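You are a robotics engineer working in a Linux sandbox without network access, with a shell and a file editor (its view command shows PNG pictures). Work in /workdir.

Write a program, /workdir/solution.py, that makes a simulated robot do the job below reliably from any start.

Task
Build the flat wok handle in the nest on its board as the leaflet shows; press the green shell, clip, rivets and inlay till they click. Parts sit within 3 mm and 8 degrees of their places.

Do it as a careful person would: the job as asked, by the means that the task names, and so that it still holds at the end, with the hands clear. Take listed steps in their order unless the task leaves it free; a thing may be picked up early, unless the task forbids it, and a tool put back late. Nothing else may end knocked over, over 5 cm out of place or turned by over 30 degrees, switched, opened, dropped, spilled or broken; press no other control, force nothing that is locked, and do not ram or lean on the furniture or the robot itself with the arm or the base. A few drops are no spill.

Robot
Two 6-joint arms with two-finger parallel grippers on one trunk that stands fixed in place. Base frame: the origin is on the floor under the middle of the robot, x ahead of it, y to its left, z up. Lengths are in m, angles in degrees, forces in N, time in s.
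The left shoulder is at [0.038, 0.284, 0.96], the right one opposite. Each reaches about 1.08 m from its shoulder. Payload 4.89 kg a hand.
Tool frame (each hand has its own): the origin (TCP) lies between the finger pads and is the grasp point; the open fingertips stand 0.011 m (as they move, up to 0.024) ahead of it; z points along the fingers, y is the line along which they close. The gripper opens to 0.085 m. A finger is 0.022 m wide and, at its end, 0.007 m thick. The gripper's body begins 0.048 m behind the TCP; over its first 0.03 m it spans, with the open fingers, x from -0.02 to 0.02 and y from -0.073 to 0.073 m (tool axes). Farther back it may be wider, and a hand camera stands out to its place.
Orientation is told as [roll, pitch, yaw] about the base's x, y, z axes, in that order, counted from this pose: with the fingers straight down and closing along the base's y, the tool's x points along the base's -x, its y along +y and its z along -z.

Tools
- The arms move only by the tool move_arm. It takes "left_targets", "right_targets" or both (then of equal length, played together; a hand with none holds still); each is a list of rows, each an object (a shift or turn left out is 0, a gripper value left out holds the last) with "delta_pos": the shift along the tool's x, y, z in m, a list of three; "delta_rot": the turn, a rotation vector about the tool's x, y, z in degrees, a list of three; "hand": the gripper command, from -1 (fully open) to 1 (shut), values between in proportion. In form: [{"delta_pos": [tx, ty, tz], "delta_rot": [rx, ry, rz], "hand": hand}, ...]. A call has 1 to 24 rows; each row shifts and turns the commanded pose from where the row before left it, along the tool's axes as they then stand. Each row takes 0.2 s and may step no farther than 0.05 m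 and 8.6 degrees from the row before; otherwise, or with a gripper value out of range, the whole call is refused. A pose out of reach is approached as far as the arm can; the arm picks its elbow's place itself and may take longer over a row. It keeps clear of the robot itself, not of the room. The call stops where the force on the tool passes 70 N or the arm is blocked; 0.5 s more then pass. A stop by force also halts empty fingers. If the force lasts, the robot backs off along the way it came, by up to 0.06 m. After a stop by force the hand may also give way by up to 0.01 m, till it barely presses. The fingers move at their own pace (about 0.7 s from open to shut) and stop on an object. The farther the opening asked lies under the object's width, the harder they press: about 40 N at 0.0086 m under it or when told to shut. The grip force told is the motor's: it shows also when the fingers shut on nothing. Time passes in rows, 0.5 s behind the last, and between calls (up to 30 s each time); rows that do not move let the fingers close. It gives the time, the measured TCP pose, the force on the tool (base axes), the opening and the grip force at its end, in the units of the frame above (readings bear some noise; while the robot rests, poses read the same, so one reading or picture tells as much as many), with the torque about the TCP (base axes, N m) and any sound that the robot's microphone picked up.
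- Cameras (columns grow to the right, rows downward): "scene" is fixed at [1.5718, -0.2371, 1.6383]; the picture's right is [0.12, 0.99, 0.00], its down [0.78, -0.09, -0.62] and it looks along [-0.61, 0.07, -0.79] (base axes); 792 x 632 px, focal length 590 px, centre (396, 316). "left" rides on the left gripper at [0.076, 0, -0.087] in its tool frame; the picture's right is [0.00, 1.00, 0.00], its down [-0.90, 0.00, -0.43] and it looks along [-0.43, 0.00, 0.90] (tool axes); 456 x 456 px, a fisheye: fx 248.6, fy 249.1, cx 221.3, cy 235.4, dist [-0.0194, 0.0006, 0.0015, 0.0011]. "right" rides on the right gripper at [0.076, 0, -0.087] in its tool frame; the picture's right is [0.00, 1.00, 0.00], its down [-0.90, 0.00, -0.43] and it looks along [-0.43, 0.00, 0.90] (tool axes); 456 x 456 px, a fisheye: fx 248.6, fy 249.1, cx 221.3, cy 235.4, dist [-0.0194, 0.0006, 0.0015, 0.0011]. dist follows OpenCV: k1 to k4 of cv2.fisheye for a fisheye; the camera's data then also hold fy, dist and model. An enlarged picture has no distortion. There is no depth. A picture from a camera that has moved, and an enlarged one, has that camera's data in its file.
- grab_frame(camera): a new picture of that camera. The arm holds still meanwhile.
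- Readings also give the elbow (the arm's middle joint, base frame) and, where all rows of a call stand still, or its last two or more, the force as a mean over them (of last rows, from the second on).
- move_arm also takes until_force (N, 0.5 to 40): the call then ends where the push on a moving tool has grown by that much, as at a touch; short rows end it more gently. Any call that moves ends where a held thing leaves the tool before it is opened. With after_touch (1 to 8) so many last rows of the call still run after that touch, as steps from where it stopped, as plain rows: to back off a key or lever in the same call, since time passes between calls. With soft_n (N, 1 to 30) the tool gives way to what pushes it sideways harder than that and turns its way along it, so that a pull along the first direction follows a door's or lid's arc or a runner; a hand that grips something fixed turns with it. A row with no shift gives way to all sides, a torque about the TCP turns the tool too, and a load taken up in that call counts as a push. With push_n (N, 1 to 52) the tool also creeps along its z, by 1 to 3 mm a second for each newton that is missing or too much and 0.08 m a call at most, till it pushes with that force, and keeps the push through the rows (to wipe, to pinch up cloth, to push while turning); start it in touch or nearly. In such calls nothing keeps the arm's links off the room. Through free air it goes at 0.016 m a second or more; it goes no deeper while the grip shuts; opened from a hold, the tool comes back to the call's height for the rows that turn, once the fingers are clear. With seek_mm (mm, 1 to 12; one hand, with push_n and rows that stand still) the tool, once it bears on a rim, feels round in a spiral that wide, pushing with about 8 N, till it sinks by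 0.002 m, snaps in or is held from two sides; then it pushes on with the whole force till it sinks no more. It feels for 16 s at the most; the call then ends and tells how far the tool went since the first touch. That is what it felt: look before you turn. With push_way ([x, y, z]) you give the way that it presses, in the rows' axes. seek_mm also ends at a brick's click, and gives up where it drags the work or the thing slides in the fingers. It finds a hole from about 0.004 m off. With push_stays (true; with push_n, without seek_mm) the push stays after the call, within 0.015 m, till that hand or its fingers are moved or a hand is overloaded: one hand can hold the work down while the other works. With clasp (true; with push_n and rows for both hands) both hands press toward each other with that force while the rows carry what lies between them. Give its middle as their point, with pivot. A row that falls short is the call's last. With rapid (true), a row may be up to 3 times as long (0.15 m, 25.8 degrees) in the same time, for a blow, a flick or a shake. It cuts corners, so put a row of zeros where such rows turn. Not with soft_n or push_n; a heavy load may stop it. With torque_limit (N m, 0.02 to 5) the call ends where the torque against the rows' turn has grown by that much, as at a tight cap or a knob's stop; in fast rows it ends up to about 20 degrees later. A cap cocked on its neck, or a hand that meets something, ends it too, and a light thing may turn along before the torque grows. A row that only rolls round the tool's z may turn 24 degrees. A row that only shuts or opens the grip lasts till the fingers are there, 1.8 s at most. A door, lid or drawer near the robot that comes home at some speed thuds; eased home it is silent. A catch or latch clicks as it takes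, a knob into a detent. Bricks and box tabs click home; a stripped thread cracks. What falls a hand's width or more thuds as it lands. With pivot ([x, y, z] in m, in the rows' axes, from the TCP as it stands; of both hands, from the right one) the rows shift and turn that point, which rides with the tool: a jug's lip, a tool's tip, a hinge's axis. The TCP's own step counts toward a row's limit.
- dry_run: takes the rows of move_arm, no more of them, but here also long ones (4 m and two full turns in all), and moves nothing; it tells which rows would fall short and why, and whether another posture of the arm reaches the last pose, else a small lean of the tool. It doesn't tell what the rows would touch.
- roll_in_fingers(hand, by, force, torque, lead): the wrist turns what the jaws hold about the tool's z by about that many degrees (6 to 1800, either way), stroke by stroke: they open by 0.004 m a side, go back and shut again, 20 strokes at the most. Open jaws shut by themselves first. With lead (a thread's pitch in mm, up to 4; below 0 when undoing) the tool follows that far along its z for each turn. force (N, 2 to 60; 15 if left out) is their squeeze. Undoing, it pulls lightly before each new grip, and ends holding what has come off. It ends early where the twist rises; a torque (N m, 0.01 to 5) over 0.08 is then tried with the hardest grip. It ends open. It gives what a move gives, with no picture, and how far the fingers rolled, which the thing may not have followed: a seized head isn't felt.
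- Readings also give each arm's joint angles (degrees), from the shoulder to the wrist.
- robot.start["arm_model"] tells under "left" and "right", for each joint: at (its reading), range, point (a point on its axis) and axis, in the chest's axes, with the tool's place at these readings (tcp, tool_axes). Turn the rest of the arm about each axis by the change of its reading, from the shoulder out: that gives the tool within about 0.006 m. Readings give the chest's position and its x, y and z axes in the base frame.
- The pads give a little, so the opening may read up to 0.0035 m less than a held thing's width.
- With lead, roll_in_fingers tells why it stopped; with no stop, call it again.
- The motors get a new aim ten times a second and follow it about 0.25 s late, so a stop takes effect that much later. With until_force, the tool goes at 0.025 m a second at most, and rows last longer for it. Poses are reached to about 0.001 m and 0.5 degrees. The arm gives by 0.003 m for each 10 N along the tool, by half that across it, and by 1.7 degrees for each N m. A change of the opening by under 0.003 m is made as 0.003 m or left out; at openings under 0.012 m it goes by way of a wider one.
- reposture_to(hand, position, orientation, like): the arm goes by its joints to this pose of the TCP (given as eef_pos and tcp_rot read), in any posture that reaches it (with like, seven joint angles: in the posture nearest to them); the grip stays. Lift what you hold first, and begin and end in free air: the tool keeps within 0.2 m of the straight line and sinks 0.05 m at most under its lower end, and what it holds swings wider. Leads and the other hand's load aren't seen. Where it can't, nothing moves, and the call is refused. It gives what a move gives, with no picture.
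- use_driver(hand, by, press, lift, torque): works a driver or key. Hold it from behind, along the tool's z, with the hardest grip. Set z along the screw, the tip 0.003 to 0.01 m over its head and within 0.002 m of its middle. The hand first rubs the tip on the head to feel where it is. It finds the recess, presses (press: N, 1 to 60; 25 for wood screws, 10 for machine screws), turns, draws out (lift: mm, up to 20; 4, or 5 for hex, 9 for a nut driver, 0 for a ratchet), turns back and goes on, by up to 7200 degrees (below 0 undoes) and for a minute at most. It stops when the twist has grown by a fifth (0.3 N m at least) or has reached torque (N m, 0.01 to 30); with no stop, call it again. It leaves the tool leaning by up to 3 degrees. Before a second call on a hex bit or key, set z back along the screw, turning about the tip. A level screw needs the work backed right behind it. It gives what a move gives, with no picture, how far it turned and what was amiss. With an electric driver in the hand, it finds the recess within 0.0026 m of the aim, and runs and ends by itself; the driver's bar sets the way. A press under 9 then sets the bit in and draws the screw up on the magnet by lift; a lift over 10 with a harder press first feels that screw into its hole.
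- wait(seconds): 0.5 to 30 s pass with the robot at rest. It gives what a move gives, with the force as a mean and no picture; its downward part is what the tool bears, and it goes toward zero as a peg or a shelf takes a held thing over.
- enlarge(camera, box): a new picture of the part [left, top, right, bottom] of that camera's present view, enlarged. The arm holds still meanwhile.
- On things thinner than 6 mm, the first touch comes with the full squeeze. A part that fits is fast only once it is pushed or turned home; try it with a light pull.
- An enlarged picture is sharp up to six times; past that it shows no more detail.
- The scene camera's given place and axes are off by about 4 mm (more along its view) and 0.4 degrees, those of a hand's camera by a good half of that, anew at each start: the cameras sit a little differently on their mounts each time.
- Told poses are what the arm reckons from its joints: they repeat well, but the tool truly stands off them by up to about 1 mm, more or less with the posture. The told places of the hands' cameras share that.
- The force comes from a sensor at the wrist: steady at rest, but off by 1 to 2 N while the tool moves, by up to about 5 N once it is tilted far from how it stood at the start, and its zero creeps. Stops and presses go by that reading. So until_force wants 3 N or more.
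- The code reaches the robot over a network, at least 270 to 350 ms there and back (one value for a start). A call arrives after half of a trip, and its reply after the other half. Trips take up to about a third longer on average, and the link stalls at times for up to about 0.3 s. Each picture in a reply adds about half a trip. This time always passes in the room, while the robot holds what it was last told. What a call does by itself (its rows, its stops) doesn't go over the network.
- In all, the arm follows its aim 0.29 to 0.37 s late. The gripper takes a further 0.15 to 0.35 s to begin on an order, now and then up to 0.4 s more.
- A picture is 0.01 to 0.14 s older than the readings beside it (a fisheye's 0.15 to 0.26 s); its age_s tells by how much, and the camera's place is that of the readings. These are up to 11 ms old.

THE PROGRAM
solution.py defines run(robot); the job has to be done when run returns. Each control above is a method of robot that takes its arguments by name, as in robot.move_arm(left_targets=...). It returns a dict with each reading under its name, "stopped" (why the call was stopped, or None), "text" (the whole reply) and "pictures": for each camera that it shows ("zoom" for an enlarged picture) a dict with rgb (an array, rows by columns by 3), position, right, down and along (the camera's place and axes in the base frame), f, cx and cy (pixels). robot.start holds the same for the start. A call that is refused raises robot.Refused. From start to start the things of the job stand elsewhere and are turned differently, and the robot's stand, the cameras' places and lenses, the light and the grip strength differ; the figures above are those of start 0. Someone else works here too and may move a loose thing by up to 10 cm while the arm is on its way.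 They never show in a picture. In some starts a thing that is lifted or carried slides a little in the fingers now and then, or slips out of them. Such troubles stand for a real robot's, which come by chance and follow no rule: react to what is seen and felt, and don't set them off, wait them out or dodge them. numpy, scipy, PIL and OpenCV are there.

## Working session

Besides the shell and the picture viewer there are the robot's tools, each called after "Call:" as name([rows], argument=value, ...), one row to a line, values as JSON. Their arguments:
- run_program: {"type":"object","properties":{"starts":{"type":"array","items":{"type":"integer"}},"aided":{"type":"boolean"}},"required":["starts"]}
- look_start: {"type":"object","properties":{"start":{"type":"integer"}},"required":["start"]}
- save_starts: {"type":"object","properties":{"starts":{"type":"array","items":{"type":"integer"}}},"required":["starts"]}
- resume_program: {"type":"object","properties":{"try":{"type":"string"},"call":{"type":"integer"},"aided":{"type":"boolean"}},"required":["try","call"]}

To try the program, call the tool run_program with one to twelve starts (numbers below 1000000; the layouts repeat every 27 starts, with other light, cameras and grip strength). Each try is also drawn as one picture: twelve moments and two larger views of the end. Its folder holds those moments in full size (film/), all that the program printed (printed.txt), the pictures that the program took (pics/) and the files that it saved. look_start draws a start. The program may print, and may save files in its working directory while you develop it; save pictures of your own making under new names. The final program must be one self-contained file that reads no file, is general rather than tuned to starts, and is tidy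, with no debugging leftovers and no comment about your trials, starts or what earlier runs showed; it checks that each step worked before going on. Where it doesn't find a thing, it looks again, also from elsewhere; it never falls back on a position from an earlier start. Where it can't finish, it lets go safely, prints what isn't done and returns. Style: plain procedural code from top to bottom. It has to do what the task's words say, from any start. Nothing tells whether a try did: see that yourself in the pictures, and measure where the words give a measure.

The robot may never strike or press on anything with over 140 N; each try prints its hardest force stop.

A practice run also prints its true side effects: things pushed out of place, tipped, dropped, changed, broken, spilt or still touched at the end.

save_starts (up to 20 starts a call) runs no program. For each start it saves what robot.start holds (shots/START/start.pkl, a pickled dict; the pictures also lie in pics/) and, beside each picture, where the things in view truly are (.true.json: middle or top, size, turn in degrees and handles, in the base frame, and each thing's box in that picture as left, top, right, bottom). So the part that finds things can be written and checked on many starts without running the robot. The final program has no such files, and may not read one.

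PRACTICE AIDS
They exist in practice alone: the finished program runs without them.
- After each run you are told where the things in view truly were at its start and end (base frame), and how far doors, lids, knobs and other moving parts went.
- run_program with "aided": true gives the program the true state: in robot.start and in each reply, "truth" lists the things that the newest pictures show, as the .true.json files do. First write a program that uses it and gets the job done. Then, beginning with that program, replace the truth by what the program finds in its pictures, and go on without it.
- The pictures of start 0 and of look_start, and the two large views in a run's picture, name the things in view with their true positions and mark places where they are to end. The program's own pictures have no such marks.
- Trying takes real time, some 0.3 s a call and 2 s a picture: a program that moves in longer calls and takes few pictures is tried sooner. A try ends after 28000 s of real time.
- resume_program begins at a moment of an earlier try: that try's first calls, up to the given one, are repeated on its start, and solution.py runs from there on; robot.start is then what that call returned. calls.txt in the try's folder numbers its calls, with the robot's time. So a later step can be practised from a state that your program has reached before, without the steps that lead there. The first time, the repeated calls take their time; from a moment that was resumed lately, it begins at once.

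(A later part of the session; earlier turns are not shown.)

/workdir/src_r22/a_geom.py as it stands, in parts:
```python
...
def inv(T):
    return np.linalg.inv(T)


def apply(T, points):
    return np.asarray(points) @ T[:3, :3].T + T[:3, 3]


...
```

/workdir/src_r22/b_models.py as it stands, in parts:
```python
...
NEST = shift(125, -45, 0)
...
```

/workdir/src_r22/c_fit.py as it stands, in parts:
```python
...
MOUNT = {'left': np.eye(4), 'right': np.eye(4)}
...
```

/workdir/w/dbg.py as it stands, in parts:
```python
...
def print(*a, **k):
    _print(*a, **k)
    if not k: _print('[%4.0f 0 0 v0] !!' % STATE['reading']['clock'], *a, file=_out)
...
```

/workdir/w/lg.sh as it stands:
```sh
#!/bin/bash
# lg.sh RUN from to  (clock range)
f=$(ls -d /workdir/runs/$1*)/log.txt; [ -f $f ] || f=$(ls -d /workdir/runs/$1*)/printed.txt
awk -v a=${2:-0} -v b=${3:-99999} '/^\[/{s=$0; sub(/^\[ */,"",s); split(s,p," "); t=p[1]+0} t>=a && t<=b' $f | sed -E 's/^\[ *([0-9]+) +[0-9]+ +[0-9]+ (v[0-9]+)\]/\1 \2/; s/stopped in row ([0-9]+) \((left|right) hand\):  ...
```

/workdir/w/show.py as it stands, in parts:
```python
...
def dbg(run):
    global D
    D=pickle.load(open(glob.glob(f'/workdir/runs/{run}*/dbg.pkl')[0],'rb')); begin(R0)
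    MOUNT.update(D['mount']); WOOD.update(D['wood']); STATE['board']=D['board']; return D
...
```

Call:
run_program(starts=[301,302,303,304,305,306,307,308,309])

```text
start 301: the program ran to its end; ended at 1139 s after 598 calls; force stops 0; side effects: none; picture: runs/023_start301/film.png
truly, at the start (base frame, m): bracket tang middle [0.75, 0.063, 0.772], turned -45.0 degrees; white heat block middle [0.626, -0.049, 0.765], turned 71.0 degrees; balance block middle [0.92, -0.025, 0.763], turned 3.0 degrees; brass hole liner middle [0.738, 0.135, 0.769], turned -86.0 degrees; green upper shell middle [0.877, -0.071, 0.767], turned -45.0 degrees; steel neck clip middle [0.588, 0.098, 0.764], turned 78.0 degrees; black push rivet middle [0.702, 0.103, 0.765], turned -142.0 degrees; black push rivet middle [0.499, 0.165, 0.755], turned -94.0 degrees; red grip inlay middle [0.573, 0.049, 0.771], turned -45.0 degrees; wok handle middle [0.673, 0.447, 0.759], turned -39.0 degrees; black lower shell middle [0.803, -0.145, 0.766], turned -45.0 degrees; speckled wok middle [0.876, 0.308, 0.794], turned -29.0 degrees; handle parts board middle [0.746, -0.025, 0.759], turned -45.0 degrees; screwdriver middle [0.859, 0.332, 0.773], turned 51.0 degrees; ring-handled wok middle [0.636, 0.658, 0.825], turned -23.0 degrees
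truly, at the end (base frame, m): bracket tang middle [0.758, -0.101, 0.776], turned -44.0 degrees; white heat block middle [0.767, -0.11, 0.772], turned -44.0 degrees; brass hole liner middle [0.851, -0.191, 0.773], turned -120.0 degrees; green upper shell middle [0.803, -0.145, 0.776], turned -44.0 degrees; steel neck clip middle [0.748, -0.092, 0.774], turned -44.0 degrees; black push rivet middle [0.776, -0.119, 0.782], turned -159.0 degrees; black push rivet middle [0.757, -0.101, 0.782], turned -64.0 degrees; red grip inlay middle [0.682, -0.043, 0.769], turned -121.0 degrees; wok handle middle [0.673, 0.447, 0.759], turned -39.0 degrees; ring-handled wok middle [0.636, 0.658, 0.825], turned -23.0 degrees; speckled riveted wok middle [0.651, 0.648, 0.806], turned -21.0 degrees
truly, parts that move: tie rod end cap slides from 0 (shut) to 80 (open) mm: -0 at the start, -0 to -0 on the way, -0 at the end
The red grip inlay: it slipped out of the fingers.
The red grip inlay: it was not found.
The red grip inlay: it was not found.
The red grip inlay: it was not found.
Stopped: the red grip inlay could not be fitted. Not done: red grip inlay.
done 8

start 302: the program ran to its end; ended at 757 s after 384 calls; force stops 0; side effects: none; picture: runs/023_start302/film.png
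truly, at the start (base frame, m): bracket tang middle [0.72, -0.001, 0.772], turned 31.0 degrees; white heat block middle [0.559, 0.019, 0.761], turned -113.0 degrees; balance block middle [0.617, 0.063, 0.765], turned 162.0 degrees; brass hole liner middle [0.907, -0.075, 0.769], turned -46.0 degrees; green upper shell middle [0.994, -0.208, 0.767], turned 125.0 degrees; steel neck clip middle [0.834, -0.079, 0.764], turned -77.0 degrees; black push rivet middle [0.896, -0.044, 0.765], turned 46.0 degrees; black push rivet middle [0.737, -0.142, 0.765], turned 82.0 degrees; red grip inlay middle [0.643, -0.021, 0.771], turned -45.0 degrees; wok handle middle [0.744, 0.377, 0.759], turned -39.0 degrees; speckled wok middle [0.947, 0.237, 0.794], turned -29.0 degrees; screwdriver middle [0.929, 0.262, 0.773], turned 51.0 degrees; ring-handled wok middle [0.706, 0.588, 0.825], turned -23.0 degrees; black lower shell middle [0.873, -0.215, 0.766], turned -45.0 degrees; speckled riveted wok middle [0.722, 0.577, 0.806], turned -21.0 degrees; handle parts board middle [0.817, -0.095, 0.759], turned -45.0 degrees
truly, at the end (base frame, m): bracket tang middle [0.83, -0.167, 0.776], turned -44.0 degrees; white heat block middle [0.839, -0.176, 0.772], turned 136.0 degrees; balance block middle [0.88, -0.216, 0.77], turned 135.0 degrees; brass hole liner middle [0.922, -0.258, 0.773], turned -150.0 degrees; green upper shell middle [0.875, -0.212, 0.776], turned -45.0 degrees; steel neck clip middle [0.82, -0.158, 0.774], turned -43.0 degrees; black push rivet middle [0.848, -0.185, 0.782], turned -83.0 degrees; black push rivet middle [0.829, -0.167, 0.782], turned 121.0 degrees; red grip inlay middle [0.884, -0.221, 0.786], turned -45.0 degrees
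truly, parts that move: tie rod end cap slides from 0 (shut) to 80 (open) mm: -0 at the start, -0 to -0 on the way, -0 at the end
done 9

start 303: the program ran to its end; ended at 897 s after 422 calls; force stops 0; side effects: none; picture: runs/023_start303/film.png
truly, at the start (base frame, m): bracket tang middle [0.789, 0.092, 0.772], turned 53.0 degrees; white heat block middle [0.485, 0.143, 0.761], turned -72.0 degrees; balance block middle [0.701, -0.047, 0.766], turned 117.0 degrees; brass hole liner middle [0.705, 0.19, 0.769], turned 27.0 degrees; green upper shell middle [0.877, 0.0, 0.767], turned -45.0 degrees; steel neck clip middle [0.626, 0.246, 0.764], turned 39.0 degrees; black push rivet middle [0.672, 0.247, 0.765], turned -14.0 degrees; black push rivet middle [0.873, 0.062, 0.765], turned 78.0 degrees; red grip inlay middle [0.573, 0.12, 0.771], turned -45.0 degrees; wok handle middle [0.673, 0.518, 0.759], turned -39.0 degrees; speckled wok middle [0.876, 0.378, 0.794], turned -29.0 degrees; screwdriver middle [0.859, 0.403, 0.773], turned 51.0 degrees; ring-handled wok middle [0.636, 0.729, 0.825], turned -23.0 degrees; speckled riveted wok middle [0.651, 0.718, 0.806], turned -21.0 degrees; wooden-handled wok middle [0.937, 0.736, 0.874], turned -44.0 degrees; black lower shell middle [0.803, -0.074, 0.766], turned -45.0 degrees
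truly, at the end (base frame, m): bracket tang middle [0.758, -0.037, 0.776], turned -43.0 degrees; white heat block middle [0.767, -0.046, 0.772], turned 137.0 degrees; balance block middle [0.809, -0.087, 0.77], turned -45.0 degrees; brass hole liner middle [0.851, -0.128, 0.773], turned -14.0 degrees; green upper shell middle [0.804, -0.081, 0.776], turned -45.0 degrees; steel neck clip middle [0.749, -0.027, 0.774], turned -44.0 degrees; black push rivet middle [0.758, -0.036, 0.782], turned -47.0 degrees; black push rivet middle [0.777, -0.054, 0.782], turned -178.0 degrees; red grip inlay middle [0.813, -0.09, 0.786], turned 135.0 degrees; wok handle middle [0.673, 0.518, 0.759], turned -39.0 degrees
truly, parts that move: tie rod end cap slides from 0 (shut) to 80 (open) mm: -0 at the start, -0 to -0 on the way, -0 at the end
The second rivet: it does not go into its place.
done 9

start 304: the program ran to its end; ended at 764 s after 386 calls; force stops 0; side effects: none; picture: runs/023_start304/film.png
truly, at the start (base frame, m): bracket tang middle [0.79, 0.008, 0.772], turned -56.0 degrees; white heat block middle [0.72, 0.201, 0.765], turned -59.0 degrees; balance block middle [0.654, 0.181, 0.762], turned -135.0 degrees; brass hole liner middle [0.871, -0.06, 0.769], turned -17.0 degrees; green upper shell middle [0.948, -0.07, 0.767], turned -45.0 degrees; steel neck clip middle [0.884, 0.043, 0.764], turned 8.0 degrees; black push rivet middle [0.762, -0.036, 0.765], turned 125.0 degrees; black push rivet middle [0.689, 0.064, 0.765], turned 88.0 degrees; red grip inlay middle [0.643, 0.05, 0.771], turned -45.0 degrees; wok handle middle [0.744, 0.447, 0.759], turned -39.0 degrees; black lower shell middle [0.873, -0.145, 0.766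], turned -45.0 degrees; handle parts board middle [0.817, -0.024, 0.759], turned -45.0 degrees; ring-handled wok middle [0.706, 0.658, 0.825], turned -23.0 degrees; speckled wok middle [0.947, 0.308, 0.794], turned -29.0 degrees; speckled riveted wok middle [0.722, 0.648, 0.806], turned -21.0 degrees
truly, at the end (base frame, m): bracket tang middle [0.828, -0.101, 0.776], turned -43.0 degrees; white heat block middle [0.837, -0.109, 0.772], turned 136.0 degrees; balance block middle [0.879, -0.15, 0.77], turned 136.0 degrees; brass hole liner middle [0.921, -0.191, 0.773], turned -78.0 degrees; green upper shell middle [0.874, -0.145, 0.776], turned -44.0 degrees; steel neck clip middle [0.819, -0.091, 0.774], turned -44.0 degrees; black push rivet middle [0.846, -0.118, 0.782], turned 154.0 degrees; black push rivet middle [0.828, -0.1, 0.782], turned 144.0 degrees; red grip inlay middle [0.883, -0.154, 0.786], turned -44.0 degrees
truly, parts that move: tie rod end cap slides from 0 (shut) to 80 (open) mm: -0 at the start, -0 to -0 on the way, -0 at the end
The white heat block: it is no longer where it was seen.
done 9

start 305: the program ran to its end; ended at 915 s after 538 calls; force stops 0; side effects: none; picture: runs/023_start305/film.png
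truly, at the start (base frame, m): bracket tang middle [0.715, 0.074, 0.772], turned 139.0 degrees; white heat block middle [0.677, -0.103, 0.765], turned -2.0 degrees; balance block middle [0.643, 0.054, 0.766], turned -120.0 degrees; brass hole liner middle [0.784, -0.039, 0.769], turned 70.0 degrees; green upper shell middle [0.877, -0.071, 0.767], turned -45.0 degrees; steel neck clip middle [0.902, -0.168, 0.764], turned 55.0 degrees; black push rivet middle [0.506, 0.115, 0.755], turned 116.0 degrees; black push rivet middle [0.683, 0.037, 0.765], turned 146.0 degrees; red grip inlay middle [0.573, 0.049, 0.771], turned -45.0 degrees; black lower shell middle [0.803, -0.145, 0.766], turned -45.0 degrees; handle parts board middle [0.746, -0.025, 0.759], turned -45.0 degrees; wok handle middle [0.673, 0.447, 0.759], turned -39.0 degrees
truly, at the end (base frame, m): bracket tang middle [0.759, -0.1, 0.776], turned -45.0 degrees; white heat block middle [0.768, -0.109, 0.772], turned -45.0 degrees; balance block middle [0.809, -0.15, 0.77], turned 134.0 degrees; brass hole liner middle [0.85, -0.192, 0.773], turned -24.0 degrees; green upper shell middle [0.803, -0.145, 0.776], turned -45.0 degrees; steel neck clip middle [0.749, -0.09, 0.774], turned -46.0 degrees; black push rivet middle [0.758, -0.1, 0.782], turned -56.0 degrees; black push rivet middle [0.523, 0.461, 0.756], turned -25.0 degrees; red grip inlay middle [0.573, 0.049, 0.771], turned -45.0 degrees; wok handle middle [0.673, 0.447, 0.759], turned -39.0 degrees; ring-handled wok middle [0.636, 0.658, 0.825], turned -23.0 degrees; speckled riveted wok middle [0.651, 0.648, 0.806], turned -21.0 degrees
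truly, parts that move: tie rod end cap slides from 0 (shut) to 80 (open) mm: -0 at the start, -0 to -0 on the way, -0 at the end
The balance block: it slipped out of the fingers.
The second rivet: it was not found.
The second rivet: it was not found.
The second rivet: it was not found.
Stopped: the second rivet could not be fitted. Not done: second rivet, red grip inlay.
done 7

start 306: the program ran to its end; ended at 934 s after 473 calls; force stops 0; side effects: none; picture: runs/023_start306/film.png
truly, at the start (base frame, m): bracket tang middle [0.78, 0.075, 0.772], turned 145.0 degrees; white heat block middle [0.605, 0.057, 0.762], turned 48.0 degrees; balance block middle [0.846, -0.065, 0.766], turned -172.0 degrees; brass hole liner middle [0.728, 0.022, 0.769], turned 141.0 degrees; green upper shell middle [0.969, -0.13, 0.767], turned -61.0 degrees; steel neck clip middle [0.714, 0.12, 0.764], turned 7.0 degrees; black push rivet middle [0.663, 0.092, 0.765], turned 120.0 degrees; black push rivet middle [0.78, -0.108, 0.765], turned -175.0 degrees; red grip inlay middle [0.679, 0.014, 0.771], turned -45.0 degrees; wok handle middle [0.779, 0.412, 0.759], turned -39.0 degrees; nut middle [0.806, 0.355, 0.752], turned 59.0 degrees
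truly, at the end (base frame, m): bracket tang middle [0.863, -0.136, 0.776], turned -44.0 degrees; white heat block middle [0.872, -0.145, 0.772], turned -44.0 degrees; brass hole liner middle [0.956, -0.226, 0.773], turned -136.0 degrees; green upper shell middle [0.909, -0.18, 0.776], turned -44.0 degrees; steel neck clip middle [0.854, -0.126, 0.774], turned 136.0 degrees; black push rivet middle [0.863, -0.135, 0.782], turned 135.0 degrees; black push rivet middle [0.881, -0.154, 0.782], turned 138.0 degrees; red grip inlay middle [0.918, -0.189, 0.786], turned -44.0 degrees
truly, parts that move: tie rod end cap slides from 0 (shut) to 80 (open) mm: -0 at the start, -0 to -0 on the way, -0 at the end
The bracket tang: it slipped out of the fingers.
The bracket tang: it slipped out of the fingers.
The bracket tang: it slipped out of the fingers.
done 9

start 307: the program ran to its end; ended at 778 s after 409 calls; force stops 0; side effects: none; picture: runs/023_start307/film.png
truly, at the start (base frame, m): bracket tang middle [0.643, -0.007, 0.772], turned -57.0 degrees; white heat block middle [0.688, 0.162, 0.765], turned -134.0 degrees; balance block middle [0.64, 0.221, 0.766], turned 34.0 degrees; brass hole liner middle [0.585, 0.031, 0.76], turned -165.0 degrees; green upper shell middle [0.825, 0.054, 0.767], turned -28.0 degrees; steel neck clip middle [0.541, 0.185, 0.764], turned 110.0 degrees; black push rivet middle [0.683, 0.241, 0.765], turned 113.0 degrees; black push rivet middle [0.709, 0.019, 0.765], turned -104.0 degrees; red grip inlay middle [0.573, 0.12, 0.771], turned -45.0 degrees; wok handle middle [0.673, 0.518, 0.759], turned -39.0 degrees; speckled wok middle [0.876, 0.378, 0.794], turned -29.0 degrees; handle parts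 board middle [0.746, 0.046, 0.759], turned -45.0 degrees; black lower shell middle [0.803, -0.074, 0.766], turned -45.0 degrees; screwdriver middle [0.859, 0.403, 0.773], turned 51.0 degrees
truly, at the end (base frame, m): bracket tang middle [0.758, -0.03, 0.776], turned -44.0 degrees; white heat block middle [0.767, -0.039, 0.772], turned 136.0 degrees; balance block middle [0.809, -0.079, 0.77], turned -45.0 degrees; brass hole liner middle [0.851, -0.12, 0.773], turned 106.0 degrees; green upper shell middle [0.804, -0.074, 0.776], turned -44.0 degrees; steel neck clip middle [0.749, -0.021, 0.774], turned -45.0 degrees; black push rivet middle [0.777, -0.048, 0.782], turned 127.0 degrees; black push rivet middle [0.758, -0.03, 0.782], turned -20.0 degrees; red grip inlay middle [0.813, -0.084, 0.786], turned 136.0 degrees; wok handle middle [0.673, 0.518, 0.759], turned -39.0 degrees
truly, parts that move: tie rod end cap slides from 0 (shut) to 80 (open) mm: -0 at the start, -0 to -0 on the way, -0 at the end
The white heat block: it slipped out of the fingers.
The red grip inlay: it slipped out of the fingers.
done 9

start 308: the program ran to its end; ended at 938 s after 460 calls; force stops 0; side effects: none; picture: runs/023_start308/film.png
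truly, at the start (base frame, m): bracket tang middle [0.757, -0.279, 0.767], turned -45.0 degrees; white heat block middle [0.703, -0.124, 0.765], turned -30.0 degrees; balance block middle [0.6, 0.038, 0.766], turned 1.0 degrees; brass hole liner middle [0.851, -0.06, 0.769], turned -178.0 degrees; green upper shell middle [0.967, -0.194, 0.767], turned 53.0 degrees; steel neck clip middle [0.781, -0.146, 0.764], turned 131.0 degrees; black push rivet middle [0.668, -0.158, 0.765], turned -127.0 degrees; black push rivet middle [0.669, 0.108, 0.765], turned 132.0 degrees; red grip inlay middle [0.608, -0.056, 0.771], turned -45.0 degrees; wok handle middle [0.708, 0.341, 0.759], turned -39.0 degrees; speckled wok middle [0.911, 0.202, 0.794], turned -29.0 degrees; handle parts board middle [0.781, -0.131, 0.759], turned -45.0 degrees; screwdriver middle [0.894, 0.226, 0.773], turned 51.0 degrees
truly, at the end (base frame, m): bracket tang middle [0.793, -0.207, 0.776], turned -45.0 degrees; white heat block middle [0.803, -0.215, 0.772], turned -45.0 degrees; balance block middle [0.844, -0.256, 0.77], turned -44.0 degrees; brass hole liner middle [0.886, -0.297, 0.773], turned -57.0 degrees; green upper shell middle [0.839, -0.251, 0.776], turned -44.0 degrees; steel neck clip middle [0.784, -0.197, 0.774], turned 135.0 degrees; black push rivet middle [0.793, -0.206, 0.782], turned -45.0 degrees; black push rivet middle [0.812, -0.225, 0.782], turned 119.0 degrees; red grip inlay middle [0.849, -0.26, 0.786], turned -45.0 degrees; ring-handled wok middle [0.671, 0.552, 0.825], turned -23.0 degrees; speckled riveted wok middle [0.686, 0.542, 0.806], turned -21.0 degrees
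truly, parts that move: tie rod end cap slides from 0 (shut) to 80 (open) mm: -0 at the start, -0 to -0 on the way, -0 at the end
The green upper shell: it slipped out of the fingers.
The green upper shell: it slipped out of the fingers.
done 9

start 309: the program ran to its end; ended at 686 s after 349 calls; force stops 0; side effects: none; picture: runs/023_start309/film.png
truly, at the start (base frame, m): bracket tang middle [0.603, -0.076, 0.772], turned -127.0 degrees; white heat block middle [0.554, 0.076, 0.765], turned -122.0 degrees; balance block middle [0.514, 0.161, 0.766], turned -67.0 degrees; brass hole liner middle [0.594, 0.181, 0.769], turned -172.0 degrees; green upper shell middle [0.813, -0.102, 0.767], turned -32.0 degrees; steel neck clip middle [0.447, 0.03, 0.76], turned -135.0 degrees; black push rivet middle [0.634, -0.119, 0.765], turned -42.0 degrees; black push rivet middle [0.706, -0.002, 0.765], turned 55.0 degrees; red grip inlay middle [0.502, 0.049, 0.771], turned -45.0 degrees; black lower shell middle [0.732, -0.145, 0.766], turned -45.0 degrees; wok handle middle [0.602, 0.447, 0.759], turned -39.0 degrees; speckled wok middle [0.805, 0.308, 0.794], turned -29.0 degrees; screwdriver middle [0.788, 0.332, 0.773], turned 51.0 degrees; handle parts board middle [0.675, -0.025, 0.759], turned -45.0 degrees; flat handle leaflet middle [1.018, -0.365, 0.883], turned -44.0 degrees
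truly, at the end (base frame, m): bracket tang middle [0.688, -0.1, 0.776], turned -45.0 degrees; white heat block middle [0.697, -0.108, 0.772], turned 135.0 degrees; balance block middle [0.738, -0.15, 0.77], turned 134.0 degrees; brass hole liner middle [0.78, -0.191, 0.773], turned -79.0 degrees; green upper shell middle [0.733, -0.145, 0.776], turned -45.0 degrees; steel neck clip middle [0.678, -0.09, 0.774], turned -45.0 degrees; black push rivet middle [0.688, -0.1, 0.782], turned 0.0 degrees; black push rivet middle [0.706, -0.118, 0.782], turned 60.0 degrees; red grip inlay middle [0.742, -0.154, 0.786], turned 134.0 degrees; wok handle middle [0.602, 0.447, 0.759], turned -39.0 degrees; ring-handled wok middle [0.565, 0.658, 0.825], turned -23.0 degrees; speckled riveted wok middle [0.581, 0.648, 0.806], turned -21.0 degrees
truly, parts that move: tie rod end cap slides from 0 (shut) to 80 (open) mm: -0 at the start, -0 to -0 on the way, -0 at the end
done 9
```

```bash
cd /workdir; W=200 w/lg.sh 023_start301 640 2000 | head -70; cat w/show.py
```

```text
650 v119   creep left 0 F (0.4 -0.4 -0.1) gap 37.8
654 v119   picked gap 23.0 seen 0.96 off (-0.5 0.3 0.4)
657 v119     > {} stopped in row 13 (right hand): the held thing left the tool F (-0.3 -0.4 0.5)
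657 v0 !! The red grip inlay: it slipped out of the fingers.
665 v121 confirm inlay False 0.36 (-4.1 -56.9 2.2) tilt 0
684 v125 confirm inlay False 0.35 (-33.5 -57.4 3.1) tilt 0
693 v127 confirm inlay False 0.36 (-33.6 -57.4 3.1) tilt 0
719 v141 confirm inlay False 0.35 (-33.6 -57.4 3.1) tilt 0
728 v143 confirm inlay False 0.35 (-33.6 -57.4 3.1) tilt 0
738 v145 ON HANDLE inlay [('(9.1 9.4 42.2)', '82', '0.19'), ('(-85.4 -8.9 43.5)', '30', '0.11'), ('(-78.7 -5.8 41.1)', '35', '0.10')]
771 v159 confirm inlay False 0.37 (-29.9 -58.1 12.1) tilt 0
780 v161 confirm inlay False 0.33 (-28.5 -59.0 3.1) tilt 0
814 v179 confirm inlay False 0.33 (-31.6 -57.7 12.0) tilt 180
823 v181 confirm inlay False 0.32 (-31.7 -57.2 12.1) tilt 0
823 v0 !! The red grip inlay: it was not found.
833 v183   whole   handle 0.61 (-0.7 0.1) 06
843 v195 survey {'lower': '(125.4 -45.1 0)', 'tang': '(62.0 -46.1 4.4)', 'white': '(74.6 -47.5 13.7)', 'balance': '(132.8 -46.0 10.9)', 'liner': '(191.9 -44.7 14.0)', 'green': '(125.4 -45.1 9.0)', 'cl
868 v209 confirm inlay False 0.35 (-33.8 -57.3 3.1) tilt 0
877 v211 confirm inlay False 0.35 (-33.6 -57.7 3.1) tilt 0
886 v213 ON HANDLE inlay [('(12.0 12.9 43.1)', '85', '0.19'), ('(-95.1 -12.9 37.7)', '20', '0.12'), ('(-98.7 -10.8 31.3)', '12', '0.10')]
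921 v227 confirm inlay False 0.36 (-30.3 -57.7 12.3) tilt 0
932 v229 confirm inlay False 0.36 (-30.3 -57.7 12.3) tilt 0
970 v247 confirm inlay False 0.33 (-33.9 -58.4 3.3) tilt 180
980 v249 confirm inlay False 0.36 (-34.0 -58.1 3.2) tilt 0
980 v0 !! The red grip inlay: it was not found.
1010 v263 confirm inlay False 0.35 (-33.5 -57.8 3.1) tilt 0
1021 v265 confirm inlay False 0.35 (-33.5 -57.8 3.1) tilt 0
1032 v267 ON HANDLE inlay [('(11.6 9.5 43.3)', '82', '0.18'), ('(-85.1 -7.9 43.3)', '33', '0.11'), ('(-88.5 -9.1 35.6)', '21', '0.09')]
1068 v281 confirm inlay False 0.32 (-28.8 -58.7 3.1) tilt 0
1080 v283 confirm inlay False 0.36 (-38.9 -59.2 21.2) tilt 90
1118 v301 confirm inlay False 0.35 (-33.9 -58.3 3.3) tilt 180
1128 v303 confirm inlay False 0.35 (-31.1 -59.3 12.1) tilt 0
1128 v0 !! The red grip inlay: it was not found.
1134 v0 !! Stopped: the red grip inlay could not be fitted. Not done: red grip inlay.
1139 v303 end done 8 rss 441
exec(open('/workdir/w/env.py').read())
def dbg(run):
    global D
    D=pickle.load(open(glob.glob(f'/workdir/runs/{run}*/dbg.pkl')[0],'rb')); begin(R0)
    MOUNT.update(D['mount']); WOOD.update(D['wood']); STATE['board']=D['board']; return D
def V(i):
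    o=D['V'][i]; t=o['told']
    v=make_view({'rgb':cv2.imdecode(o['png'],1),'right':t[:3,0],'down':t[:3,1],'along':t[:3,2],'position':t[:3,3]/1000,'f':o['f'],'cx':o['centre'][0]+.5,'cy':o['centre'][1]+.5},o['camera'])
    v['screens']=o['screens']; return v
def restore(i):
    b=D['V'][i]['before']; STATE.update(poses=dict(b['poses']),load=b['load'] and dict(b['load']),aim=dict(b['aim']),done=list(b['done']))
if __name__=='__main__':
    dbg(sys.argv[1]); ids=[]
    for a in sys.argv[2].split(','):
        ids+=range(int(a.split('-')[0]),int(a.split('-')[-1])+1)
    size=int(sys.argv[3]) if len(sys.argv)>3 else 390; raw=len(sys.argv)>4
    ims=[]
    for i in ids:
        if i>=len(D['V']): break
        o=D['V'][i]; best={}
        for k,T,s in o['fits']:
            if s>best.get(k,(0,-1))[1]: best[k]=(T,s)
        im=overlay(V(i),[] if raw else [(k,T) for k,(T,s) in best.items()],1.5 if size<500 else 2)
        cv2.putText(im,f"{i} {o['by']} "+' '.join(f'{k[:2]}{s:.2f}' for k,(T,s) in best.items()),(4,26),0,.9,(255,0,0),2); ims.append(im)
    sheet(ims,max(1,min(len(ids),1600//size)),'/workdir/w/a.png',size)
```

```bash
cd /workdir && W=260 w/lg.sh 023_start305 0 2000 | grep -n -i "survey\|rivet\|!!" | head -40
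```

```text
5:67 v22 survey {'lower': '(125.0 -45.0 0)', 'inlay': '(-176.3 -69.4 11.5)', 'green': '(124.5 60.8 0)', 'liner': '(36.5 17.7 9.5)', 'rivet 1': '(-269.8 -70.1 -3.4)', 'rivet 2': '(-88.9 0.1 6.4)', 'white': '(5.3 -103.6 5.9)', 'tang': '(-92.2 49.0 0.1)', 'balance'
39:208 v0 !! The balance block: it slipped out of the fingers.
113:481 v95 confirm rivet 1 True 0.65 (-268.3 -70.9 -3.7) tilt 67
114:481 v95 plan rivet 1 24 0 right cost 14.2 w 12+2.2/7.0 lean 62>5 grip (-7.7 0 26.8)
115:481 v95 plan rivet 1 16 0 right cost 3.8 w 12+4.5/7.0 lean 2>3 grip (6.4 0 21.2)
121:519 v99 confirm rivet 1 True 0.68 (-12.8 -4.8 5.4) tilt 67
122:519 v99 plan rivet 1 24 0 right cost 4.0 w 12+7.0/7.0 lean 7>60 grip (-10.5 0 23.4)
132:554 v106 confirm rivet 1 True 0.50 misfit (0.2 1.1 0.8)(-0.2 0 1.1)
136:566 v106 press rivet 1 True
139:572 v110 confirm rivet 1 True 0.50 misfit (0.5 0.4 1.3)(-0.5 -0.2 0.4)
140:572 v110 DONE rivet 1
141:579 v112 confirm rivet 2 False 00 (-88.2 0.2 6.4) tilt 94
142:605 v128 ON HANDLE rivet 2 [('(-64.8 -1.7 36.2)', '160', '0.25'), ('(-64.0 -1.9 34.3)', '50', '0.24'), ('(-67.5 -0.5 33.5)', '68', '0.19')]
145:614 v132 ON HANDLE rivet 2 [('(-65.6 -2.1 32.7)', '53', '0.19'), ('(-63.1 -3.3 35.4)', '43', '0.18'), ('(-64.1 -0.3 34.5)', '30', '0.18')]
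146:614 v132 confirm rivet 2 False 0.34 misfit (26.7 13.5 160.3)(-26.7 -1.3 12.2)
149:626 v136 ON HANDLE rivet 2 [('(-65.6 -1.4 32.7)', '60', '0.22'), ('(-68.7 -3.8 36.5)', '146', '0.20'), ('(-64.8 -1.0 36.0)', '45', '0.19')]
150:626 v136 confirm rivet 2 False 0.35 misfit (26.0 11.6 50.0)(-26.1 -2.7 11.3)
151:671 v0 !! The second rivet: it was not found.
152:698 v178 ON HANDLE rivet 2 [('(-64.6 -1.5 36.0)', '178', '0.29'), ('(-64.5 -2.6 36.4)', '157', '0.28'), ('(-67.4 -1.5 32.8)', '62', '0.21')]
155:709 v182 ON HANDLE rivet 2 [('(-65.7 -1.0 32.3)', '56', '0.27'), ('(-62.4 -1.8 35.1)', '155', '0.19'), ('(-63.2 -3.4 35.4)', '38', '0.18')]
156:709 v182 confirm rivet 2 False 0.38 misfit (26.4 13.3 177.6)(-26.4 -1.1 11.9)
159:722 v186 ON HANDLE rivet 2 [('(-65.4 -1.1 32.3)', '60', '0.23'), ('(-61.9 -2.6 35.2)', '52', '0.20'), ('(-64.7 -1.0 35.7)', '46', '0.19')]
160:722 v186 confirm rivet 2 False 0.33 misfit (26.5 13.7 157.2)(-26.4 -2.2 12.4)
161:752 v200 confirm rivet 2 False 04 (-309.1 -150.1 -2.6) tilt 94
162:760 v202 confirm rivet 2 False 03 (-345.9 -150.4 -3.7) tilt 67
163:782 v0 !! The second rivet: it was not found.
165:805 v232 survey {'lower': '(125.7 -44.6 0)', 'tang': '(62.9 -45.0 4.5)', 'white': '(75.7 -45.1 13.8)', 'balance': '(132.8 -44.5 10.4)', 'liner': '(191.9 -44.9 14.0)', 'green': '(125.7 -44.6 9.0)', 'clip': '(48.8 -44.4 14.7)', 'rivet 1': '(61.2 -44.5 23.8)', 'i
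166:830 v246 ON HANDLE rivet 2 [('(-64.2 -1.4 35.9)', '179', '0.28'), ('(-64.0 -1.0 34.3)', '48', '0.27'), ('(-64.8 -1.5 36.1)', '171', '0.25')]
169:841 v250 ON HANDLE rivet 2 [('(-66.2 -1.5 33.6)', '55', '0.23'), ('(-62.7 -1.9 35.4)', '156', '0.21'), ('(-66.3 -2.4 33.3)', '41', '0.17')]
170:841 v250 confirm rivet 2 False 0.35 misfit (26.5 13.2 178.8)(-26.5 -1.1 11.8)
173:853 v254 ON HANDLE rivet 2 [('(-62.5 -1.6 33.9)', '57', '0.23'), ('(-64.5 -0.7 35.7)', '47', '0.19'), ('(-67.2 -2.8 35.1)', '163', '0.19')]
174:853 v254 confirm rivet 2 False 0.25 misfit (26.7 11.6 48.1)(-26.7 -1.3 11.4)
175:884 v268 confirm rivet 2 False 05 (-303.8 -142.4 -3.7) tilt 67
176:904 v0 !! The second rivet: it was not found.
177:910 v0 !! Stopped: the second rivet could not be fitted. Not done: second rivet, red grip inlay.
```

```bash
cd /workdir && python w/show.py 023_start301 120,121,125,127,158,159 520 raw && cp w/a.png w/b.png; W=220 w/lg.sh 023_start305 400 600; cat runs/023_start305/calls.txt | awk '$2>470 && $2<525' | cut -c1-150 | head -40
```

```text
400 v79   creep left 0 F (0.2 -0.4 -0.2) gap 54.5
403 v79   picked gap 40.8 seen 0.79 off (0.3 0.6 0.1)
407 v80   load (6.8 7.4 7.7) moved (0.3 0 1.4) (-0.1 -2.3 0.1) SLID
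412 v80     > touch[] F (1.1 -0.2 0.6)
412 v80   creep left 3.6 F (1.1 -0.2 0.6) gap 40.8
419 v82 confirm clip True 0.81 (-20.5 7.7 5.0) tilt 90
419 v82 plan clip 2 0 right cost 13.1 w 41+7.0/7.0 lean 60>30 grip (-7.5 0 21.8)
429 v83   creep left 0 F (-0.1 4.9 -3.1) gap 55.3
432 v83   picked gap 40.8 seen 0.86 off (0.4 -0.2 0)
436 v84   load (6.9 6.9 7.0) moved (0.7 0 0) (0.0 0.3 0) 
436 v84    handle 0.62 (-2.3 -0.5) 06
438 v85   load (6.8 6.8 6.8) moved (0.6 0 0) (0 -0.3 0.1) 
438 v85    handle 0.50 (0 -0.1) 09
447 v85   creep left 0 F (-0.4 -1.6 8.1) gap 40.8
456 v89   whole   handle 0.46 (0.8 0.2) -0.21
456 v89    handle 0.44 (-0.2 0.1) 05
456 v89 confirm clip True 0.66 misfit (0.4 1.3 0.4)(0.3 0.3 1.3)
465 v89     > touch[] F (0.5 -0.8 1.7)
465 v89   creep left 4.8 F (0.5 -0.8 1.7) gap 0
467 v89     > {'push_n': 24} None ['heard: snap'] F (-3.1 0.6 23.6)
468 v89 press clip True
474 v93   whole   handle 0.46 (1.3 0.4) 05
474 v93    handle 0.43 (-0.1 0.1) 02
474 v93 confirm clip True 0.70 misfit (0.1 0.3 0.9)(0 -0.1 0.3)
474 v93 DONE clip
481 v95 confirm rivet 1 True 0.65 (-268.3 -70.9 -3.7) tilt 67
481 v95 plan rivet 1 24 0 right cost 14.2 w 12+2.2/7.0 lean 62>5 grip (-7.7 0 26.8)
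481 v95 plan rivet 1 16 0 right cost 3.8 w 12+4.5/7.0 lean 2>3 grip (6.4 0 21.2)
500 v96   creep left 0 F (0.7 0.4 0.9) gap 20.8
503 v96   picked gap 12.5 seen 0.69 off (-0.7 0.6 0.2)
508 v97   load (7.1 7.2 7.3) moved (0 0 0) (0.0 0 0) 
512 v97     > touch[] F (0.6 0 2.1)
512 v97   creep left 2.8 F (0.6 0 2.1) gap 12.5
519 v99 confirm rivet 1 True 0.68 (-12.8 -4.8 5.4) tilt 67
519 v99 plan rivet 1 24 0 right cost 4.0 w 12+7.0/7.0 lean 7>60 grip (-10.5 0 23.4)
531 v100   creep left 0 F (1.0 -0.1 -0.3) gap 26.0
534 v100   picked gap 12.5 seen 0.70 off (-0.1 -0.7 0.1)
537 v101   load (5.3 5.5 5.5) moved (0.2 -0.1 0) (0 0 0) 
537 v101    handle 0.56 (0.1 -0.2) 05
539 v102   load (4.4 4.5 4.5) moved (0.2 -0.1 0) (0 0 0) 
539 v102    handle 0.49 (0.5 -0.4) 03
544 v102   creep left 0 F (-1.1 -1.5 9.0) gap 12.5
554 v106   whole   handle 0.48 (0.6 0.5) 01
554 v106    handle 0.49 (0.1 -0.2) 03
554 v106 confirm rivet 1 True 0.50 misfit (0.2 1.1 0.8)(-0.2 0 1.1)
563 v106     > touch[] F (0.2 0.5 2.2)
563 v106   creep left 5.5 F (0.2 0.5 2.2) gap 0
565 v106     > {'push_n': 24} None ['heard: snap'] F (-1.5 1.7 20.0)
566 v106 press rivet 1 True
572 v110   whole   handle 0.47 (-0.7 0.4) -0.15
572 v110    handle 0.54 (0.4 -0.2) 00
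572 v110 confirm rivet 1 True 0.50 misfit (0.5 0.4 1.3)(-0.5 -0.2 0.4)
572 v110 DONE rivet 1
579 v112 confirm rivet 2 False 00 (-88.2 0.2 6.4) tilt 94
245 470.3 s move_arm
246 470.6 s enlarge
247 471.1 s enlarge
248 473.5 s move_arm
249 473.9 s enlarge
250 474.3 s enlarge
251 478.8 s move_arm
252 479.1 s enlarge
253 481.3 s move_arm
254 481.6 s enlarge
255 491.6 s move_arm
256 494.9 s move_arm
257 495.2 s enlarge
258 496.6 s move_arm
259 500.1 s move_arm
260 501.7 s move_arm
261 502.8 s move_arm
262 507.5 s move_arm
263 507.8 s enlarge
264 509.3 s move_arm
265 512.4 s move_arm
266 514.0 s move_arm
267 515.1 s move_arm
268 517.0 s move_arm
269 517.4 s enlarge
270 519.3 s move_arm
271 519.6 s enlarge
272 523.9 s move_arm
```

View /workdir/w/b.png

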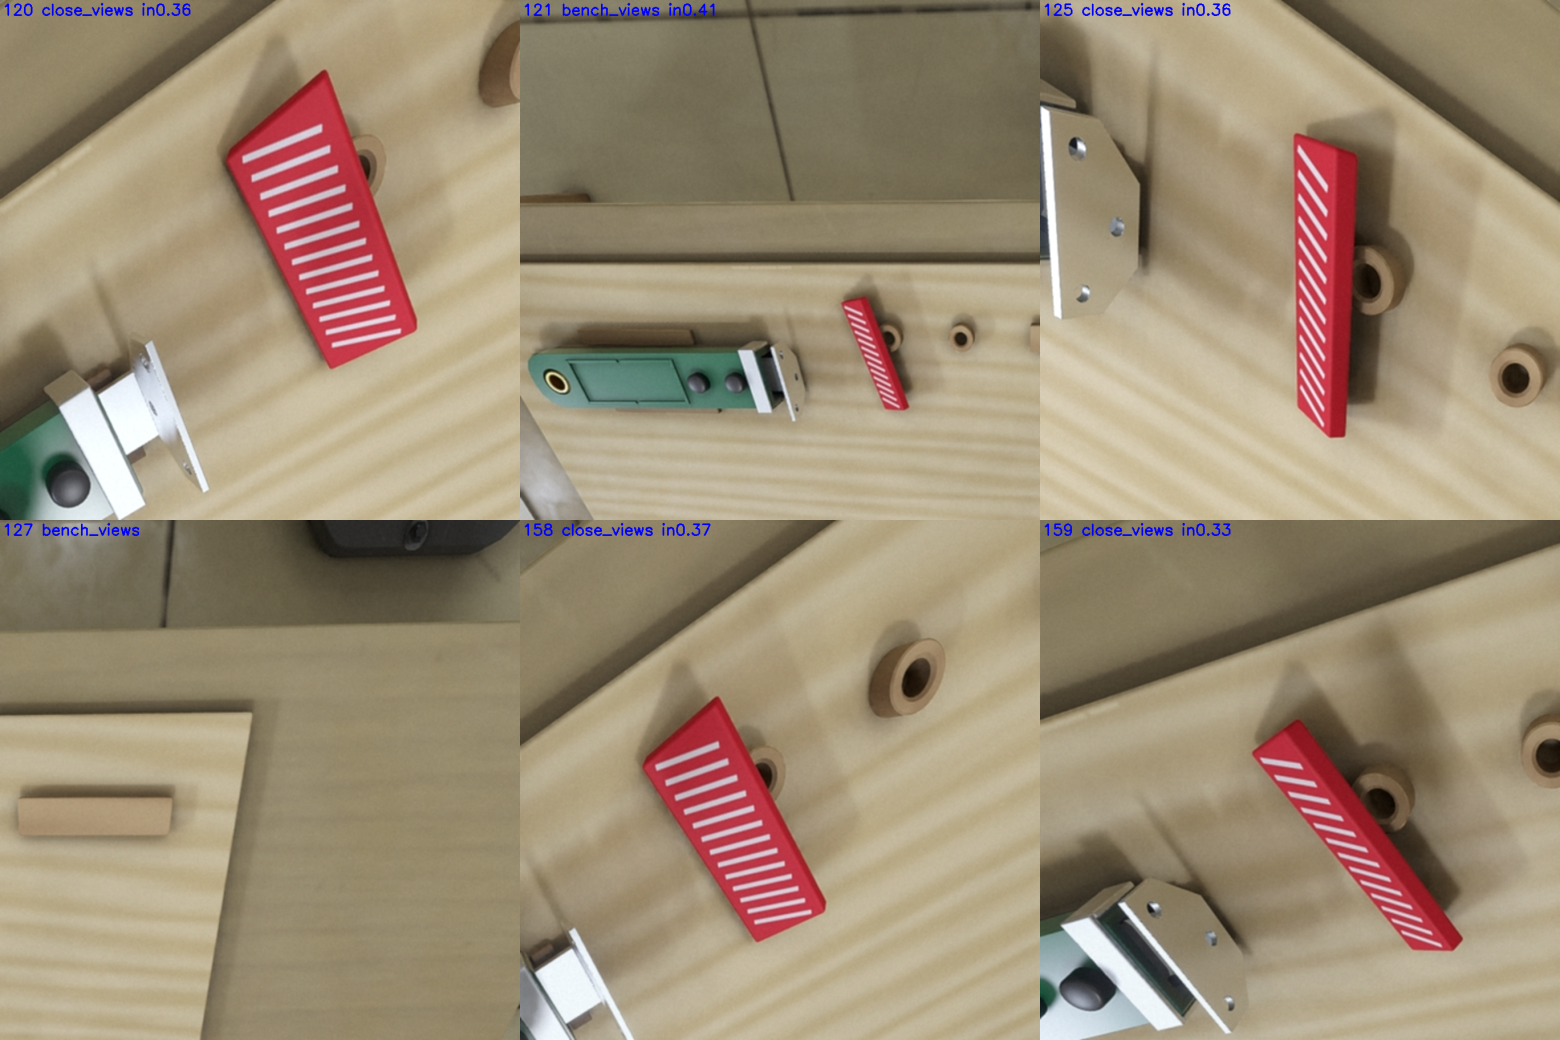

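```bash
cd /workdir && W=240 w/lg.sh 023_start305 0 400 | grep -v "handle\|creep\|  load" | head -70; ls runs/023_start305/film; cat > w/t28.py <<'P'
exec(open('/workdir/w/show.py').read().split("if __name__")[0])
D=dbg('023_start305'); B=D['V'][20]['before']['poses']['lower']@inv(NEST)
p=apply(B,[-88.9,0.1,6])
for i in range(len(D['V'])):
    o=D['V'][i]; q=apply(inv(o['told']@MOUNT[o['camera']]),p); px=q[:2]/q[2]*o['f']+o['centre']
    if q[2]>0 and (px>0).all() and (px<2*o['centre']).all(): print(i,o['by'],px.round(),end='; ')
    if i>113: break
P
python w/t28.py
```

```text
5 v2 BOARD (749.1 -23.6 759.0)
32 v6 mount left (-0.8 2.6 0.6)(-0.1 -0.2 0) shell (801.8 -144.0 759.0) score 0.54
57 v10 mount right (1.6 -2.8 1.9)(0 -0.2 -0.2) shell (802.7 -144.3 759.9) score 0.45
57 v10 BOARD (746.4 -24.0 759.0)
67 v22 survey {'lower': '(125.0 -45.0 0)', 'inlay': '(-176.3 -69.4 11.5)', 'green': '(124.5 60.8 0)', 'liner': '(36.5 17.7 9.5)', 'rivet 1': '(-269.8 -70.1 -3.4)', 'rivet 2': '(-88.9 0.1 6.4)', 'white': '(5.3 -103.6 5.9)', 'tang': '(-92.2 4
104 v24 confirm tang True 0.67 (-91.8 47.7 13.7) tilt 0
104 v24 plan tang 1 0 right cost 0.3 w 2+7.0/7.0 lean 0>0 grip (0.0 35.5 29.8)
118 v25   picked gap 2.0 seen 0.80 off (0.4 -0.1 0.5)
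142 v32 confirm tang True 0.63 misfit (0.6 0.4 0.5)(0.6 -0.1 0.4)
142 v32 DONE tang
149 v34 confirm white True 0.84 (6.8 -104.9 6.9) tilt 0
149 v34 plan white 2 0 right cost 1.4 w 23+7.0/7.0 lean 0>0 grip (0 0 21.6)
166 v35   picked gap 22.7 seen 0.93 off (-0.1 0.5 0)
184 v41 confirm white True 0.68 misfit (1.0 1.0 0.8)(0.9 -0.3 1.0)
184 v41 DONE white
192 v43 confirm balance True 0.62 (-128.5 -17.3 7.0) tilt 0
192 v43 plan balance 2 0 right cost 2.1 w 27+7.0/7.0 lean 0>0 grip (0 0 22.3)
206 v44   picked gap 26.7 seen 0.65 off (-0.4 0.3 -0.8)
208 v44     > {} stopped in row 5 (right hand): the held thing left the tool; F (0.6 0.3 -0.8)
208 v0 !! The balance block: it slipped out of the fingers.
215 v46 confirm balance False 0.32 (-43.7 -26.2 6.4) tilt 0
230 v50 confirm balance True 0.59 (-78.5 -11.4 6.6) tilt 3
230 v50 plan balance 2 0 right cost 8.5 w 27+7.0/7.0 lean 3>0 grip (-12.0 0 22.3)
243 v51   picked gap 27.2 seen 0.62 off (-0.2 0 0.1)
263 v58 confirm balance True 0.72 misfit (0.3 -0.7 1.3)(0.0 0.3 -0.7)
263 v58 DONE balance
269 v60 confirm liner True 0.76 (37.5 17.0 9.8) tilt 0
269 v60 plan liner 24 0 right cost 0.8 w 15+7.0/7.0 lean 0>0 grip (0 0 20.9)
284 v61   picked gap 15.2 seen 0.58 off (-0.2 -0.2 0.1)
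303 v67 confirm liner True 0.60 misfit (0.2 0.3 2.2)(0.2 -0.1 0.3)
303 v67 DONE liner
312 v69 confirm green True 0.46 (124.9 60.1 7.9) tilt 0
312 v69 plan green 1 0 right cost 1.0 w 36+7.0/7.0 lean 0>0 grip (0 0 24.6)
329 v70   picked gap 36.0 seen 0.69 off (0.1 -1.1 0)
339 v72     > touch[] F (0.6 -0.5 1.7)
346 v74 confirm green True 0.53 misfit (0.5 1.5 0.2)(-0.1 0.5 1.5)
359 v74 squared
366 v74     > touch[] F (0.5 0.1 1.1)
368 v74     > {'push_n': 24} None ['heard: snap'] F (0.2 0.8 24.4)
369 v74 press green True
374 v76 confirm green True 0.50 misfit (0.3 0.5 0.5)(0.2 0.3 0.5)
374 v76 DONE green
380 v78 confirm clip True 0.77 (211.8 8.8 5.0) tilt 90
380 v78 plan clip 16 0 right cost 1.2 w 41+7.0/7.0 lean 0>0 grip (0.0 0 18.8)
00_0s.png
01_23s.png
02_67s.png
03_124s.png
04_158s.png
05_223s.png
06_278s.png
07_390s.png
08_492s.png
09_611s.png
10_842s.png
11_915s.png
0 find_shell [304. 192.]; 8 calibrate [276. 581.]; 12 bench_views [382. 403.]; 13 bench_views [345.  99.]; 14 bench_views [604. 403.]; 15 bench_views [713.  91.]; 20 bench_views [715. 402.]; 22 close_views [282. 107.]; 41 close_views [245. 366.]; 44 close_views [456. 282.]; 46 bench_views [337. 347.]; 47 bench_views [307. 295.]; 48 close_views [294. 340.]; 80 close_views [365. 521.]; 83 bring [131. 290.]; 85 close_views [294. 730.]; 86 close_views [289. 795.]; 88 close_views [393. 539.]; 89 close_views [733. 568.]; 90 close_views [701. 524.]; 107 close_views [679. 499.]; 110 close_views [240. 251.]; 112 bench_views [277. 311.]; 113 bench_views [243. 256.]; 
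```

```bash
cd /workdir && python w/show.py 023_start305 22,41,44,46,48,49,80,110 390 raw; sed -n '/^20[0-9]\|^21/p' /dev/null; W=400 w/lg.sh 023_start305 205 216; grep -c . runs/023_start305/calls.txt
```

```text
206 v44   picked gap 26.7 seen 0.65 off (-0.4 0.3 -0.8)
208 v44     > {} stopped in row 5 (right hand): the held thing left the tool; F (0.6 0.3 -0.8)
208 v0 !! The balance block: it slipped out of the fingers.
215 v46 confirm balance False 0.32 (-43.7 -26.2 6.4) tilt 0
538
```

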